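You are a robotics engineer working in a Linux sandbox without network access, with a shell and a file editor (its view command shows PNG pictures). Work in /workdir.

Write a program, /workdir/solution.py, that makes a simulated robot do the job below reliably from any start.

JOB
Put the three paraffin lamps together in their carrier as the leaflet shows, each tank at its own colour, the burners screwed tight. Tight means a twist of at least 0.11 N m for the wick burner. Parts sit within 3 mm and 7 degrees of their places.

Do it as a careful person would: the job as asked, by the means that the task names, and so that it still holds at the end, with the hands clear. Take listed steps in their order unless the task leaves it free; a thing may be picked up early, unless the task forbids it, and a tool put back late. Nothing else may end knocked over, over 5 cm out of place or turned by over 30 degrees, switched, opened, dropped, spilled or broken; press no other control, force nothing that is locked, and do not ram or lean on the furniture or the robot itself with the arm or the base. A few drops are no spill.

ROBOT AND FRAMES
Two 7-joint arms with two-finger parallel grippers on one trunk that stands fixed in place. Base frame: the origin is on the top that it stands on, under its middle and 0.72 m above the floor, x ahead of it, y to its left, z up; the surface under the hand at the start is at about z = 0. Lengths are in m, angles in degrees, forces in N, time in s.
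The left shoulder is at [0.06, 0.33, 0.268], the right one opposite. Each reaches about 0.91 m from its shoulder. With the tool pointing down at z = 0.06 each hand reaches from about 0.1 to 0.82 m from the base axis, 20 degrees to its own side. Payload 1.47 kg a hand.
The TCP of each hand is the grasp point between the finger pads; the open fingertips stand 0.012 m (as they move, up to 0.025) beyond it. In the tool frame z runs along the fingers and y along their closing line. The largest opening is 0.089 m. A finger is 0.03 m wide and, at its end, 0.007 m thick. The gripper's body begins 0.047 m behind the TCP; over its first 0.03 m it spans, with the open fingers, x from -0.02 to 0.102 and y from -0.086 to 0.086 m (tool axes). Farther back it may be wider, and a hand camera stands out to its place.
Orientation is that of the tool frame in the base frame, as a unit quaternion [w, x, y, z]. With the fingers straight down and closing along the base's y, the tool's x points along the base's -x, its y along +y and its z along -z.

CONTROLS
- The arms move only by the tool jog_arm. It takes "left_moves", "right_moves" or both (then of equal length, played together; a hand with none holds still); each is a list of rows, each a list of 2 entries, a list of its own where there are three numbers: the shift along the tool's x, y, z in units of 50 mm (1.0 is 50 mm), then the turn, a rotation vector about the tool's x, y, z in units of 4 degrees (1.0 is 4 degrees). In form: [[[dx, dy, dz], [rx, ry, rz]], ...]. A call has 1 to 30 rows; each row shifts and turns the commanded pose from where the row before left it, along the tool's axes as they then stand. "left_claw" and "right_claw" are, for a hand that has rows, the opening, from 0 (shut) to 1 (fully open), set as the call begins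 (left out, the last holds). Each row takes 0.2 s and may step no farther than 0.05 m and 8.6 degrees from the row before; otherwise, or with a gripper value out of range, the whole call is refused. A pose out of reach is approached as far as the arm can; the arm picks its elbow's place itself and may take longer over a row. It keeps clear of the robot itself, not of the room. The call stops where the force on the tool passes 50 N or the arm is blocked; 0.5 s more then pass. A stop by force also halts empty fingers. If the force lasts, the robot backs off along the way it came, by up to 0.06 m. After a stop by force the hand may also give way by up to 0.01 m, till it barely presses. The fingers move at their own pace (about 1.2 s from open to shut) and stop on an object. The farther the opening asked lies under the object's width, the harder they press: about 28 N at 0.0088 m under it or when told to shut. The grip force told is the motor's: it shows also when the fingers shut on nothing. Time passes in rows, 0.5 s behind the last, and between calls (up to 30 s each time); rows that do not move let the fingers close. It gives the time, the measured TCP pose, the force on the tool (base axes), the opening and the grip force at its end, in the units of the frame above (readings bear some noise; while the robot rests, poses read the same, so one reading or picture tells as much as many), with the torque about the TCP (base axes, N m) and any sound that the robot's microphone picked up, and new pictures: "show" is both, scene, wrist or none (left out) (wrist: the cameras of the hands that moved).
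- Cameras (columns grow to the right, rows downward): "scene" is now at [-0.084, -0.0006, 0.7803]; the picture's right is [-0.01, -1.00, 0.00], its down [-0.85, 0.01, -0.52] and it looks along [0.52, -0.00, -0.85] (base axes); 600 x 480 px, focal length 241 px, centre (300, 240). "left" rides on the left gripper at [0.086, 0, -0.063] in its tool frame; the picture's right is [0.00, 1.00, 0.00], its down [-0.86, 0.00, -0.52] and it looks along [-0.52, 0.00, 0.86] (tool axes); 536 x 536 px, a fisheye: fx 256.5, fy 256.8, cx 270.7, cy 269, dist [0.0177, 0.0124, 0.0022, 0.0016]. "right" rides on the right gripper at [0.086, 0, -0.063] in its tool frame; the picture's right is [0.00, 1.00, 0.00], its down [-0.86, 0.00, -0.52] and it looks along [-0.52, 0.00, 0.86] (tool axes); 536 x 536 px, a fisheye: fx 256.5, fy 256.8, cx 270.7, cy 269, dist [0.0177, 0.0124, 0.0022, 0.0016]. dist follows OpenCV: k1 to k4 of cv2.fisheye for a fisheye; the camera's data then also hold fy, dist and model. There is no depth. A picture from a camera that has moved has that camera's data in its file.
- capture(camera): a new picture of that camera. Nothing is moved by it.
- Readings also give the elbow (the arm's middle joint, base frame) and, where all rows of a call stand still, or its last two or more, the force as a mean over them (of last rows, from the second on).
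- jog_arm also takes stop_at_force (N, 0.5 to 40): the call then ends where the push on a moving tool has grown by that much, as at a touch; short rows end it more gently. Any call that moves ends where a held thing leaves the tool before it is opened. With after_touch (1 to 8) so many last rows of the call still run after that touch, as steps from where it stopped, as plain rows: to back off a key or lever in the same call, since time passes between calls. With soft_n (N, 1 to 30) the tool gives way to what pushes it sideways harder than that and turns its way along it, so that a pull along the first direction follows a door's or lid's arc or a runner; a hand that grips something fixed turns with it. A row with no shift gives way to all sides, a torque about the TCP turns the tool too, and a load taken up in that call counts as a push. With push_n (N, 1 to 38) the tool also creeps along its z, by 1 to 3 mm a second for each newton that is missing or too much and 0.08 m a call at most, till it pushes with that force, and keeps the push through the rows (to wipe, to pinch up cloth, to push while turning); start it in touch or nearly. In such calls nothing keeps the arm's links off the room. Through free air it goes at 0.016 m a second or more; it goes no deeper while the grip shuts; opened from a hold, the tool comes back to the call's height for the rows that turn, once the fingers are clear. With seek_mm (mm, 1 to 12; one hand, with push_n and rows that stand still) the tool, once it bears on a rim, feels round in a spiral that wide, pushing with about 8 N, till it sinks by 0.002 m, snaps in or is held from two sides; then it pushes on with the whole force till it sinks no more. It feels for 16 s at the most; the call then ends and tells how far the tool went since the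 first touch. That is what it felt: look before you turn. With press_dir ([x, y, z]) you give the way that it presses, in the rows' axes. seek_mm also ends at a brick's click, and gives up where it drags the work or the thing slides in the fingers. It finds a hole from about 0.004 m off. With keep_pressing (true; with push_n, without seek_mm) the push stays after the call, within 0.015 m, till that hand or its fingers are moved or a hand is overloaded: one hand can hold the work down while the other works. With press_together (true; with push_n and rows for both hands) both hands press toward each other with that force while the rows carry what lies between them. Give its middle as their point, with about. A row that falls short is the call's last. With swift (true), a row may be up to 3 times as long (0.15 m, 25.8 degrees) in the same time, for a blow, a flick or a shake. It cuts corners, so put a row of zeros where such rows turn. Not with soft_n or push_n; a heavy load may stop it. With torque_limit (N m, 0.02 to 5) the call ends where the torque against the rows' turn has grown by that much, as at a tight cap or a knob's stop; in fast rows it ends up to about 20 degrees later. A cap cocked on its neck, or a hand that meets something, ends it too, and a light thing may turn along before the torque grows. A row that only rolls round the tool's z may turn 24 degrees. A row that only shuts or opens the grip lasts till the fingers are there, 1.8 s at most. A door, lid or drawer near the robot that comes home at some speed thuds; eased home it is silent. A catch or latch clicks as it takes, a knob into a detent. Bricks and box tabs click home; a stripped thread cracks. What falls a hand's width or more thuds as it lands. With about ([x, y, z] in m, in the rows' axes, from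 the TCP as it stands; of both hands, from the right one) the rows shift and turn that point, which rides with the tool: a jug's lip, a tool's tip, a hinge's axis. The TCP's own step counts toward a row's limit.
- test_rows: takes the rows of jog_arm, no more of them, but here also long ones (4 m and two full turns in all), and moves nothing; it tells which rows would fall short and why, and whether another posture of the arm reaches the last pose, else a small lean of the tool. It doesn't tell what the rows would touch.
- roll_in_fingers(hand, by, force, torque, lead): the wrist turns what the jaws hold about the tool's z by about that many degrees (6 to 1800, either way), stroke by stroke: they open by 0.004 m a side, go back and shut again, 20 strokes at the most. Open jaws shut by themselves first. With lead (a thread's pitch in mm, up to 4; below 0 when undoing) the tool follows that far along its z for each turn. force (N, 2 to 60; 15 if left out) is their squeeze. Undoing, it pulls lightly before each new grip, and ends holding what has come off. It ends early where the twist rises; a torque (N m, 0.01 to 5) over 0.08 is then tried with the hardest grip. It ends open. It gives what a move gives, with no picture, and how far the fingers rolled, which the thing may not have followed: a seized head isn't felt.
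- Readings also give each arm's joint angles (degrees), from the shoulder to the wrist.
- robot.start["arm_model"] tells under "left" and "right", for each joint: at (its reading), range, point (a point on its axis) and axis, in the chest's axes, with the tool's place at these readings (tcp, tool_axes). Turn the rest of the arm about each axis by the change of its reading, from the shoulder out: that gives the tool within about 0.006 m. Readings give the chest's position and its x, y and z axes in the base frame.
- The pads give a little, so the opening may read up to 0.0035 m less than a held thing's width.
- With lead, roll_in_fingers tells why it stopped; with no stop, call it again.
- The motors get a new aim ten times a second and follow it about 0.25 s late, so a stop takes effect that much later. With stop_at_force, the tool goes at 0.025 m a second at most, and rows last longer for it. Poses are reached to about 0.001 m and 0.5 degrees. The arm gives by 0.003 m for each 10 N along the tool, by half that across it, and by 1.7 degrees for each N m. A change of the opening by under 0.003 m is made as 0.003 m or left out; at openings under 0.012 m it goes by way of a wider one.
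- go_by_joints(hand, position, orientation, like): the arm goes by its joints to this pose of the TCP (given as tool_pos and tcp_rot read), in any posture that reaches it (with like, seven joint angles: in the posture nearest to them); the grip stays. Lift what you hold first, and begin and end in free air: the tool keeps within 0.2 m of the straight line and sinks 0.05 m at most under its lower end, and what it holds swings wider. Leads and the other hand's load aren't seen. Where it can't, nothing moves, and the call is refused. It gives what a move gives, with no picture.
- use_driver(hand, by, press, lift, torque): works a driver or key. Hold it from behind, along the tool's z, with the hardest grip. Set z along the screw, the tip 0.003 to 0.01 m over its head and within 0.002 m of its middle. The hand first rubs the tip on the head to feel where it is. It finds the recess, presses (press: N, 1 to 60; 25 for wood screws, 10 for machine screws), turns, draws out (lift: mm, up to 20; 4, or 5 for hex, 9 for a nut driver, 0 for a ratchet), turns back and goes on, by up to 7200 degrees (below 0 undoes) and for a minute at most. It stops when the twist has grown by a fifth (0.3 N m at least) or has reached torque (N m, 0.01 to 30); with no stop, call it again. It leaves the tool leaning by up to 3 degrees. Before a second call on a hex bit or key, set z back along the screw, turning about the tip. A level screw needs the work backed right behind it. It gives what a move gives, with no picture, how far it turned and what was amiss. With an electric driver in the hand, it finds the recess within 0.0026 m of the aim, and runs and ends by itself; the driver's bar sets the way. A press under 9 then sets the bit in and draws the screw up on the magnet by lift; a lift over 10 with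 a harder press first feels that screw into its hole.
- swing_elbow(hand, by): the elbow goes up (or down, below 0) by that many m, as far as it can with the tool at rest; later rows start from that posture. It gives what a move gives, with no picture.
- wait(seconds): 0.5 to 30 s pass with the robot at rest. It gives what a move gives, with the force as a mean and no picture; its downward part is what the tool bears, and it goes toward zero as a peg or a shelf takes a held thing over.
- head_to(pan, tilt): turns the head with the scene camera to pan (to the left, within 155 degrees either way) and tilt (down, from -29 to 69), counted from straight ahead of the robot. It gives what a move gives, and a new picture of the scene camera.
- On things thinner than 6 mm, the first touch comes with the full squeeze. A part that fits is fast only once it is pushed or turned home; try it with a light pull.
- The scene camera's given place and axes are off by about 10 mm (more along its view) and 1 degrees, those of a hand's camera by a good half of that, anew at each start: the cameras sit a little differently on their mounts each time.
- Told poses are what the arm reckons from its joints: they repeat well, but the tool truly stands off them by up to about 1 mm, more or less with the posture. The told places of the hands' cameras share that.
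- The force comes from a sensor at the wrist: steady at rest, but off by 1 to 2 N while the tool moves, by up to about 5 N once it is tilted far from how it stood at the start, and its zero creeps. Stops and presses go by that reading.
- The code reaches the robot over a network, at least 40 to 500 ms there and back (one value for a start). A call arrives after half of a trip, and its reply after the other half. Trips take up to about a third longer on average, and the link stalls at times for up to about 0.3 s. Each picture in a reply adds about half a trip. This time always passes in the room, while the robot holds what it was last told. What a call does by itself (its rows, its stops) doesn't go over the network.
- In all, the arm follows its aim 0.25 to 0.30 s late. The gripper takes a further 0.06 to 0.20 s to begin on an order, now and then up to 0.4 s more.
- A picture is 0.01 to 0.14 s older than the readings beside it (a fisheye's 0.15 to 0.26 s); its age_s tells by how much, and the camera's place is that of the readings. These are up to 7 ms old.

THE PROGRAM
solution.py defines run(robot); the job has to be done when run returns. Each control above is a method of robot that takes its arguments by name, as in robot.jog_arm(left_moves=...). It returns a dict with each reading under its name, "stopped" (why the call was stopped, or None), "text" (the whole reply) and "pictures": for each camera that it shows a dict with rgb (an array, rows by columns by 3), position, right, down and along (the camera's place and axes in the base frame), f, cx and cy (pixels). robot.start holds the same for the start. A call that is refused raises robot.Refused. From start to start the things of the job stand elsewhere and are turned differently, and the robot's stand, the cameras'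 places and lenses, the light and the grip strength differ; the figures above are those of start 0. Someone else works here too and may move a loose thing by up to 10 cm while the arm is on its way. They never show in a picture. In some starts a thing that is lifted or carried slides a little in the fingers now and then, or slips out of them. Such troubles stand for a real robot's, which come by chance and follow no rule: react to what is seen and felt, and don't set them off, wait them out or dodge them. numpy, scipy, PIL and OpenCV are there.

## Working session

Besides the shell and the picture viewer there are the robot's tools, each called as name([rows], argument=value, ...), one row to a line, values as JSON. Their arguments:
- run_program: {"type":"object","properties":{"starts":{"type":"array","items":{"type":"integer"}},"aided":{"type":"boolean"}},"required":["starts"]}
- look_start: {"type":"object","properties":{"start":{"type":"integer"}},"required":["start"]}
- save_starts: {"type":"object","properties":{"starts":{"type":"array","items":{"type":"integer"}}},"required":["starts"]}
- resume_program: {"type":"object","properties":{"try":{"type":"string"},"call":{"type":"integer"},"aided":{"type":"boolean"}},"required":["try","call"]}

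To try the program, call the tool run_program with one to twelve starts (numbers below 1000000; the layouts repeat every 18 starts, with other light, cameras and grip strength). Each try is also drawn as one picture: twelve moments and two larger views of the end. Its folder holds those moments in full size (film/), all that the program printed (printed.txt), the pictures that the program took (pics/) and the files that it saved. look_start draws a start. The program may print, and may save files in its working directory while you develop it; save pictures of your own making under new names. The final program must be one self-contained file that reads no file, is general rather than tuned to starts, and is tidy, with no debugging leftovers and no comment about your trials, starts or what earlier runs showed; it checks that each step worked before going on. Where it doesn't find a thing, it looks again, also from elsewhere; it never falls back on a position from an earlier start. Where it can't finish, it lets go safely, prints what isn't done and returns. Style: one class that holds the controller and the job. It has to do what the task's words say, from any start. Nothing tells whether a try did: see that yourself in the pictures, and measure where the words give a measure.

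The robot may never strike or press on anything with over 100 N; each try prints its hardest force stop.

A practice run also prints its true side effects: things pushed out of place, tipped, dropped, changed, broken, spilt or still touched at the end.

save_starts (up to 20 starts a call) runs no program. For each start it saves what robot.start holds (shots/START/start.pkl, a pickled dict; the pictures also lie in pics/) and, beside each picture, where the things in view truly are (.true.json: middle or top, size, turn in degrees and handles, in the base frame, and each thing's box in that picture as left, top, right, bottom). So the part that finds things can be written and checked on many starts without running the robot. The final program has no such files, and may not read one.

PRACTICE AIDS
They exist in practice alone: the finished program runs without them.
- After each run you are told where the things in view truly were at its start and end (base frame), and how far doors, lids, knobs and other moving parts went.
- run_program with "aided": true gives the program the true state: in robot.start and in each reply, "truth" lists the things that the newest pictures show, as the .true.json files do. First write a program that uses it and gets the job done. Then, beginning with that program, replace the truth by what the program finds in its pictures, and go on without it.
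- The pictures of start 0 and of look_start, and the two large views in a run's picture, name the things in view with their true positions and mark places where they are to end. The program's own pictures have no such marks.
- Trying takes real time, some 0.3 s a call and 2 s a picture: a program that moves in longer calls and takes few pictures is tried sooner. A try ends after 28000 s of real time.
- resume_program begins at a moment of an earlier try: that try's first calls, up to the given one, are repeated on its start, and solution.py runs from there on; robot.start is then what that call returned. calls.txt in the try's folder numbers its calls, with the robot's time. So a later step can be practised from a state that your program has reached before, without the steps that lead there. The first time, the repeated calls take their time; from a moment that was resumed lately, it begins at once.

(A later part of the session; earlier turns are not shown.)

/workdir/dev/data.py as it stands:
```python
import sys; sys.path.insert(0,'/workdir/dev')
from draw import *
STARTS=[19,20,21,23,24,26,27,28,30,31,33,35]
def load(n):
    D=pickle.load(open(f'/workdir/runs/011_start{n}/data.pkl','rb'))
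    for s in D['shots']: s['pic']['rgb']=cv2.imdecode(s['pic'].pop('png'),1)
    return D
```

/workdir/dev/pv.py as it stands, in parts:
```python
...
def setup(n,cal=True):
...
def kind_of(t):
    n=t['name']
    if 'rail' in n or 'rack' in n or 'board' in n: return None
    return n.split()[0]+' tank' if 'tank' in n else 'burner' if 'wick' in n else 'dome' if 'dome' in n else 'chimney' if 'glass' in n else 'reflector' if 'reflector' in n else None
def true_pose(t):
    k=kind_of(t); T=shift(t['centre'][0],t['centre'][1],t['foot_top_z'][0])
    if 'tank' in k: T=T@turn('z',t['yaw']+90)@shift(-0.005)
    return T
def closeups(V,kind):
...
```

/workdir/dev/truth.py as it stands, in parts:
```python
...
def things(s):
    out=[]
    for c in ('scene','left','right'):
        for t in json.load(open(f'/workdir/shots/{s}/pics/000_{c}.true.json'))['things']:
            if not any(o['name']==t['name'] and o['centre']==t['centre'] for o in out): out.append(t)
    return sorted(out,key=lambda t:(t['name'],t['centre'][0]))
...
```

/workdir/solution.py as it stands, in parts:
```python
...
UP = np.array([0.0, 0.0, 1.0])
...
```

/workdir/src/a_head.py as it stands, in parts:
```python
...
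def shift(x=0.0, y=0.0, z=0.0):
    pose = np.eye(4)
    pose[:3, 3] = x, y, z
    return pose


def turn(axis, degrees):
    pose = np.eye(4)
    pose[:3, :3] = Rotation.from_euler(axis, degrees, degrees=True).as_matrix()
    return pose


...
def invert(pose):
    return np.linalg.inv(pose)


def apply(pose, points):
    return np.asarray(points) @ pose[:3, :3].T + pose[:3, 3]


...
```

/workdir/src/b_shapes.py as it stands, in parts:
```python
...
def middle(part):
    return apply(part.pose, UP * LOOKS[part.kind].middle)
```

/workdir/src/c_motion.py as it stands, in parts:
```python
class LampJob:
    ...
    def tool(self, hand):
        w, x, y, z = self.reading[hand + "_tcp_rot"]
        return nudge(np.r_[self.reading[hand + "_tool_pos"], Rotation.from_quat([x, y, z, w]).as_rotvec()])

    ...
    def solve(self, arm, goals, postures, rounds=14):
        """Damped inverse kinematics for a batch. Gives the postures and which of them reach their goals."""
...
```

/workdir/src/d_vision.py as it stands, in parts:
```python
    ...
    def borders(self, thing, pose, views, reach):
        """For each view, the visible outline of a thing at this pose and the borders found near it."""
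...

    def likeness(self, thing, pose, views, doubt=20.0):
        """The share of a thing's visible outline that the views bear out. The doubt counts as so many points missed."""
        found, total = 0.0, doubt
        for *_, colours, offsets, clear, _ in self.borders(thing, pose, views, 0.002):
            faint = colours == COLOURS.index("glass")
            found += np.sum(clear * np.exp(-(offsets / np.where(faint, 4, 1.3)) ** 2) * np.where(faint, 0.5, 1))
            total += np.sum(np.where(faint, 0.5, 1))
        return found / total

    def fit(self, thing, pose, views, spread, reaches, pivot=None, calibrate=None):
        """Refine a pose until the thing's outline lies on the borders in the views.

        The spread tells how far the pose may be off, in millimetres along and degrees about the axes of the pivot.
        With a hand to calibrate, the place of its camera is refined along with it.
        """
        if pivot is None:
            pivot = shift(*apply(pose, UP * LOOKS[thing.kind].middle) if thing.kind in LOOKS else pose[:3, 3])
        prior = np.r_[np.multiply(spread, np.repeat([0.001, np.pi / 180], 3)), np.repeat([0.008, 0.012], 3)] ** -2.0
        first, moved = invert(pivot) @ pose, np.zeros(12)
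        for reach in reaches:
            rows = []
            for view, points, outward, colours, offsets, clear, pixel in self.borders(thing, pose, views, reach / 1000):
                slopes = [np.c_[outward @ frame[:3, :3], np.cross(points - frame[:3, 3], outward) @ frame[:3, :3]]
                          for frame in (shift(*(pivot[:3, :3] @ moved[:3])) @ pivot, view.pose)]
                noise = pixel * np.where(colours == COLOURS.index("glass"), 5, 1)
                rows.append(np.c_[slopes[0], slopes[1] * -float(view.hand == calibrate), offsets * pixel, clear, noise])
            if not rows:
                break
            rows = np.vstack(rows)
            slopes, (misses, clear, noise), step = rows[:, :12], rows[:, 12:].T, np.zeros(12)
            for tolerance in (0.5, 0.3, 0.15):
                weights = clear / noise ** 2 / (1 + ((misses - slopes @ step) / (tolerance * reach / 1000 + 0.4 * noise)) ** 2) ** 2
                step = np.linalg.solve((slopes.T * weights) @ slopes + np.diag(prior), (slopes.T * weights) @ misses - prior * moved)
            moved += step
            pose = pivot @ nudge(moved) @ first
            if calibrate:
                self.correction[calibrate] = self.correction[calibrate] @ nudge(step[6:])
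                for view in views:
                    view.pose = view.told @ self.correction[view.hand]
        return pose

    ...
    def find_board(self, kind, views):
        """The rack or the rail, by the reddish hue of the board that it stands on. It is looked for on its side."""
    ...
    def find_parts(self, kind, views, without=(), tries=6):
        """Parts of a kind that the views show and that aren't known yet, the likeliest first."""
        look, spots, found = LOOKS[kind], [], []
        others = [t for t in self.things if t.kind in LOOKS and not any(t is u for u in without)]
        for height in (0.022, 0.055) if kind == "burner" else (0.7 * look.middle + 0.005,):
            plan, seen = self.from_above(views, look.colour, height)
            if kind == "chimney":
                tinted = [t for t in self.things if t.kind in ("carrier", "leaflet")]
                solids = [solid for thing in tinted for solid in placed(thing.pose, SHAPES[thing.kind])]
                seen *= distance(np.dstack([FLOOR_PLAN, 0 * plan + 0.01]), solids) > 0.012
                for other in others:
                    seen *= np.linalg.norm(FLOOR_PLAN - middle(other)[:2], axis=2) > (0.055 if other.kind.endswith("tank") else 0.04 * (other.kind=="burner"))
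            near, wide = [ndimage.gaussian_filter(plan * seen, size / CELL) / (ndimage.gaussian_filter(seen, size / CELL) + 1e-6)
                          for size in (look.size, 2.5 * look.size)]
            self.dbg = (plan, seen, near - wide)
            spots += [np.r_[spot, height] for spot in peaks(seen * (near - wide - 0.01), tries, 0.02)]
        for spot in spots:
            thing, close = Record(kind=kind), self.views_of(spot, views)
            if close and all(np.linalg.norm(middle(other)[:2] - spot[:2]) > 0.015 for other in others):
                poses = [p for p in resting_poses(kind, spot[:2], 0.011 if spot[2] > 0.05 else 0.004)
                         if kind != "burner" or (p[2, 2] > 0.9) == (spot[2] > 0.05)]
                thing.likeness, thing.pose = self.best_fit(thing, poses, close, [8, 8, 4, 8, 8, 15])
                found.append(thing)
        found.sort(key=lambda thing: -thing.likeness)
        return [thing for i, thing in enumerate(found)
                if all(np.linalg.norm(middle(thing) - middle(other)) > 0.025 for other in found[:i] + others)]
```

```bash
cd /workdir; export OMP_NUM_THREADS=1 OPENBLAS_NUM_THREADS=1; python - <<'E'
p='src/d_vision.py'; s=open(p).read()
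s=s.replace("            self.dbg = (plan, seen, near - wide)\n","")
old=s[s.index('        prior = np.r_[np.multiply(spread'):s.index('            moved += step')]
new='''        prior = np.r_[np.multiply(spread, np.repeat([0.001, np.pi / 180], 3)), np.repeat([0.008, 0.012], 3), 0.5] ** -2.0
        first, moved = invert(pivot) @ pose, np.zeros(13)
        for reach in reaches:
            rows = []
            for view, points, outward, colours, offsets, clear, pixel in self.borders(thing, pose, views, reach / 1000):
                slopes = [np.c_[outward @ frame[:3, :3], np.cross(points - frame[:3, 3], outward) @ frame[:3, :3]]
                          for frame in (shift(*(pivot[:3, :3] @ moved[:3])) @ pivot, view.pose)]
                noise = pixel * np.where(colours == COLOURS.index("glass"), 5, 1)
                rows.append(np.c_[slopes[0], slopes[1] * -float(view.hand == calibrate), pixel, offsets * pixel, clear, noise])
            if not rows:
                break
            rows = np.vstack(rows)
            slopes, (misses, clear, noise), step = rows[:, :13], rows[:, 13:].T, np.zeros(13)
            for tolerance in (0.5, 0.3, 0.15):
                outlier = (misses - slopes @ step) / (tolerance * reach / 1000 + 0.4 * noise)
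                weighted = slopes.T * clear / (NS * noise * (1 + outlier ** 2)) ** 2
                step = np.linalg.solve(weighted @ slopes + np.diag(prior), weighted @ misses - prior * moved)
'''
s=s.replace(old,new).replace("            moved += step\n","            moved[:12] += step[:12]\n")
s=s.replace("With a hand to calibrate, the place of its camera is refined along with it.","With a hand to calibrate, the place of its camera is refined along with it. The last unknown is a common\n        swelling of the outline, so that blur isn't taken for nearness.")
open(p,'w').write(s)
E
sed -i '/plan,seen,dog=j.dbg/,$d' dev/tsurvey.py
cat > dev/tclose.py <<'E'
from pv import *
import pv
res={}
for n in STARTS:
    j,V=setup(n); j.room=Record(pose=None)
    for kind in('tank','burner','dome','chimney','reflector'):
        for t,vs in closeups(V,kind):
            if t['tilt']>3 or len(vs)<2: continue
            T=true_pose(t); th=Record(kind=kind_of(t)); j.things=[]
            if kind=='reflector':
                T=T@turn('z',t['yaw']+90); j.things=[Record(kind='rail',pose=shift(*T[:2,3])@turn('z',t['yaw']+90))]
            if kind=='burner': j.things=[Record(kind='rack',pose=shift(*T[:2,3]))]
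            for ns in(1,3):
                globals()['NS']=ns; pv.NS=ns
                P=j.fit(th,T,vs,[3,3,3,2,2,3],[4,3,2,1.5,1,1]); h=LOOKS[th.kind].middle
                l=j.likeness(th,P,vs)
                P2=j.fit(th,T,vs,[3,3,3,.1,.1,3],[4,3,2,1.5,1,1])
                S=[]
                for v in vs:
                    Q=j.fit(th,P2@shift(z=T[2,3]-P2[2,3]),[v],[3,3,.3,.1,.1,3],[3,2,1.5,1,1]); S.append(v.tool[:3,:3].T@(apply(Q,UP*h)-apply(P2,UP*h))*1e3)
                res.setdefault((kind,ns),[]).append(np.r_[(apply(P,UP*h)-apply(T,UP*h))*1e3,Rotation.from_matrix(T[:3,:3].T@P[:3,:3]).as_rotvec(degrees=True),l,(apply(P2,UP*h)-apply(T,UP*h))*1e3,S[0][:2],S[1][:2]])
for k,r in res.items():
    r=np.array(r); print(k,len(r),'lmin %.2f'%r[:,6].min()); print('   mean',r.mean(0).round(2)); print('   std ',r.std(0).round(2))
E
time python dev/tclose.py
```

```text
('tank', 1) 23 lmin 0.59
   mean [ 0.03 -0.07 -0.42  0.1   0.02 -0.01  0.7   0.04 -0.09 -0.41  0.19  0.04  0.04  0.01]
   std  [0.67 0.41 0.64 0.55 0.62 0.31 0.07 0.63 0.41 0.68 0.41 0.14 0.37 0.06]
('tank', 3) 23 lmin 0.59
   mean [ 0.05 -0.07 -0.38  0.1   0.01 -0.    0.7   0.05 -0.08 -0.37  0.2   0.04  0.06  0.01]
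   std  [0.64 0.4  0.56 0.41 0.49 0.28 0.07 0.61 0.4  0.58 0.39 0.13 0.33 0.06]
('burner', 1) 16 lmin 0.56
   mean [ 0.01 -0.11 -0.03 -0.55 -0.01 -0.03  0.6   0.01 -0.07 -0.06 -0.01  0.03  0.01 -0.01]
   std  [0.36 0.3  0.72 0.62 0.42 0.41 0.03 0.35 0.3  0.7  0.38 0.11 0.37 0.1 ]
('burner', 3) 16 lmin 0.56
   mean [ 0.03 -0.08 -0.02 -0.11 -0.   -0.01  0.59  0.03 -0.07 -0.02 -0.01  0.01 -0.01  0.  ]
   std  [0.31 0.28 0.51 0.16 0.15 0.05 0.02 0.31 0.28 0.5  0.33 0.1  0.29 0.1 ]
('dome', 1) 32 lmin 0.39
   mean [ 0.14  0.47 -0.02 -0.1  -0.13 -0.06  0.76  0.13  0.48 -0.01  0.05 -0.01 -0.08  0.01]
   std  [0.73 0.63 0.6  0.33 0.3  0.44 0.08 0.73 0.62 0.62 0.37 0.1  0.41 0.09]
('dome', 3) 32 lmin 0.39
   mean [ 0.14  0.46 -0.   -0.05 -0.06 -0.01  0.76  0.14  0.47  0.    0.04 -0.   -0.09  0.  ]
   std  [0.71 0.61 0.5  0.16 0.13 0.05 0.08 0.71 0.61 0.49 0.33 0.09 0.35 0.08]
('chimney', 1) 32 lmin 0.54
   mean [ 0.24  0.44  0.07  0.3  -0.04  0.03  0.72  0.21  0.15  0.08 -0.03 -0.01 -0.03 -0.01]
   std  [0.58 0.71 0.5  0.42 0.38 0.12 0.06 0.56 0.55 0.47 0.28 0.06 0.33 0.06]
('chimney', 3) 32 lmin 0.54
   mean [ 0.18  0.19  0.05  0.05  0.03  0.    0.72  0.22  0.14  0.06 -0.02 -0.01 -0.04 -0.01]
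   std  [0.42 0.46 0.37 0.16 0.18 0.01 0.06 0.54 0.52 0.37 0.24 0.06 0.24 0.07]
('reflector', 1) 12 lmin 0.38
   mean [-0.01  0.37  0.37 -0.26 -1.27 -0.24  0.46 -0.32  0.08  0.93 -0.   -0.1  -0.64  0.08]
   std  [0.74 0.56 1.09 0.4  0.35 0.51 0.05 0.91 0.83 1.33 1.1  0.43 1.5  0.48]
('reflector', 3) 12 lmin 0.37
   mean [-0.26  0.15  0.34 -0.06 -0.69 -0.04  0.46 -0.48  0.06  0.41 -0.12  0.02 -0.56  0.02]
   std  [0.63 0.48 0.6  0.17 0.22 0.27 0.05 0.71 0.66 0.7  0.51 0.17 0.41 0.22]
real	0m22.628s
user	0m21.750s
sys	0m0.759s
```

```bash
cd /workdir; export OMP_NUM_THREADS=1 OPENBLAS_NUM_THREADS=1; python - <<'E'
p='src/d_vision.py'; s=open(p).read()
s=s.replace("(NS * noise","(3 * noise")
s=s.replace('''    def likeness(self, thing, pose, views, doubt=20.0):
        """The share of a thing's visible outline that the views bear out. The doubt counts as so many points missed."""
        found, total = 0.0, doubt
''','''    def likeness(self, thing, pose, views, missed=20.0, granted=0.0):
        """The share of a thing's visible outline that the views bear out, with so many points missed or granted before."""
        found, total = granted, missed + granted
''')
open(p,'w').write(s)
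E
cat > dev/tpres.py <<'E'
from pv import *
res={}; rng=np.random.default_rng(0)
for n in STARTS:
    j,V=setup(n); P=shift(*j.car[:2])
    j.carrier=Record(kind='carrier',pose=P); j.room=Record(kind='room',pose=P); j.things+=[j.room,j.carrier,Record(kind='leaflet',pose=P@shift(0.133))]
    vs=[v for v in V if v.tag[:3] in('sur','sta') or v.tag=='cal4']
    for k in('rack','rail'): j.things.append(j.find_board(k,vs))
    for k in[p+' tank' for p in PAINTS]+['burner','dome','chimney']:
        F=j.find_parts(k,vs,tries=2 if 'tank' in k else 6); F.sort(key=lambda f:-f.likeness+0.2*(k=='chimney' and f.pose[2,2]<0.5)); j.things+=F[:1 if 'tank' in k else 3]
    for v in V[2:]:
        if v.tag[:3] in('sur','cal'): continue
        for th in j.things:
            if th.kind not in LOOKS: continue
            d=np.linalg.norm(middle(th)-v.pose[:3,3])
            if d>0.3: continue
            there=any(kind_of(t)==th.kind and np.linalg.norm(t['centre']-middle(th))<0.025 for t in v.truth)
            for fake in(0,1):
                pose=th.pose
                if fake:
                    a=rng.uniform(0,7); pose=shift(0.06*np.cos(a),0.06*np.sin(a))@pose
                    if min(np.linalg.norm((middle(o)-apply(pose,UP*.03))[:2]) for o in j.things if o.kind in LOOKS)<0.05: continue
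                Q=j.fit(th,pose,[v],[3,3,1,2,2,3],[5,3,2]); l=j.likeness(th,Q,[v],0,20)
                res.setdefault((th.kind.split()[-1],fake),[]).append((l,d,n,v.tag,there))
pickle.dump(res,open('/tmp/pres.pkl','wb'))
for k,r in sorted(res.items()):
    l=np.array([x[0] for x in r]); print(k,len(l),np.percentile(l,[0,1,3,10,25,50,75,90]).round(2), [(round(x[0],2),round(x[1],2),*x[2:]) for x in sorted(r)[:6]] if not k[1] else '')
E
time python dev/tpres.py
```

```text
('burner', 0) 331 [0.34 0.41 0.45 0.54 0.63 0.7  0.79 0.96] [(np.float64(0.34), np.float64(0.25), 30, 'tank7', True), (np.float64(0.38), np.float64(0.24), 30, 'tank0', True), (np.float64(0.39), np.float64(0.18), 30, 'tank0', True), (np.float64(0.41), np.float64(0.28), 19, 'tank7', True), (np.float64(0.41), np.float64(0.18), 30, 'tank8', True), (np.float64(0.42), np.float64(0.27), 20, 'tank8', True)]
('burner', 1) 267 [0.11 0.12 0.12 0.13 0.14 0.17 0.26 0.66] 
('chimney', 0) 313 [0.53 0.59 0.62 0.69 0.77 0.85 0.99 1.  ] [(np.float64(0.53), np.float64(0.29), 21, 'dome3', True), (np.float64(0.56), np.float64(0.1), 24, 'dome1', True), (np.float64(0.58), np.float64(0.25), 26, 'chimney6', True), (np.float64(0.59), np.float64(0.12), 33, 'dome2', True), (np.float64(0.59), np.float64(0.11), 21, 'dome3', True), (np.float64(0.59), np.float64(0.13), 20, 'dome1', True)]
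('chimney', 1) 272 [0.13 0.16 0.17 0.19 0.23 0.32 0.64 1.  ] 
('dome', 0) 255 [0.19 0.2  0.64 0.81 0.87 0.92 0.97 1.  ] [(np.float64(0.19), np.float64(0.16), 27, 'dome1', True), (np.float64(0.2), np.float64(0.16), 23, 'dome3', False), (np.float64(0.2), np.float64(0.16), 23, 'dome3', False), (np.float64(0.2), np.float64(0.21), 23, 'chimney6', False), (np.float64(0.2), np.float64(0.24), 23, 'chimney6', False), (np.float64(0.32), np.float64(0.29), 23, 'reflector10', False)]
('dome', 1) 229 [0.19 0.19 0.19 0.19 0.2  0.23 0.47 1.  ] 
('tank', 0) 325 [0.51 0.55 0.59 0.65 0.72 0.79 0.86 0.99] [(np.float64(0.51), np.float64(0.19), 28, 'tank7', True), (np.float64(0.51), np.float64(0.25), 19, 'tank8', True), (np.float64(0.54), np.float64(0.18), 28, 'burner14', True), (np.float64(0.55), np.float64(0.21), 19, 'tank8', True), (np.float64(0.56), np.float64(0.19), 20, 'tank7', True), (np.float64(0.56), np.float64(0.19), 24, 'tank7', True)]
('tank', 1) 289 [0.07 0.07 0.08 0.08 0.09 0.11 0.17 1.  ] 
real	2m19.271s
user	2m18.914s
sys	0m1.051s
```

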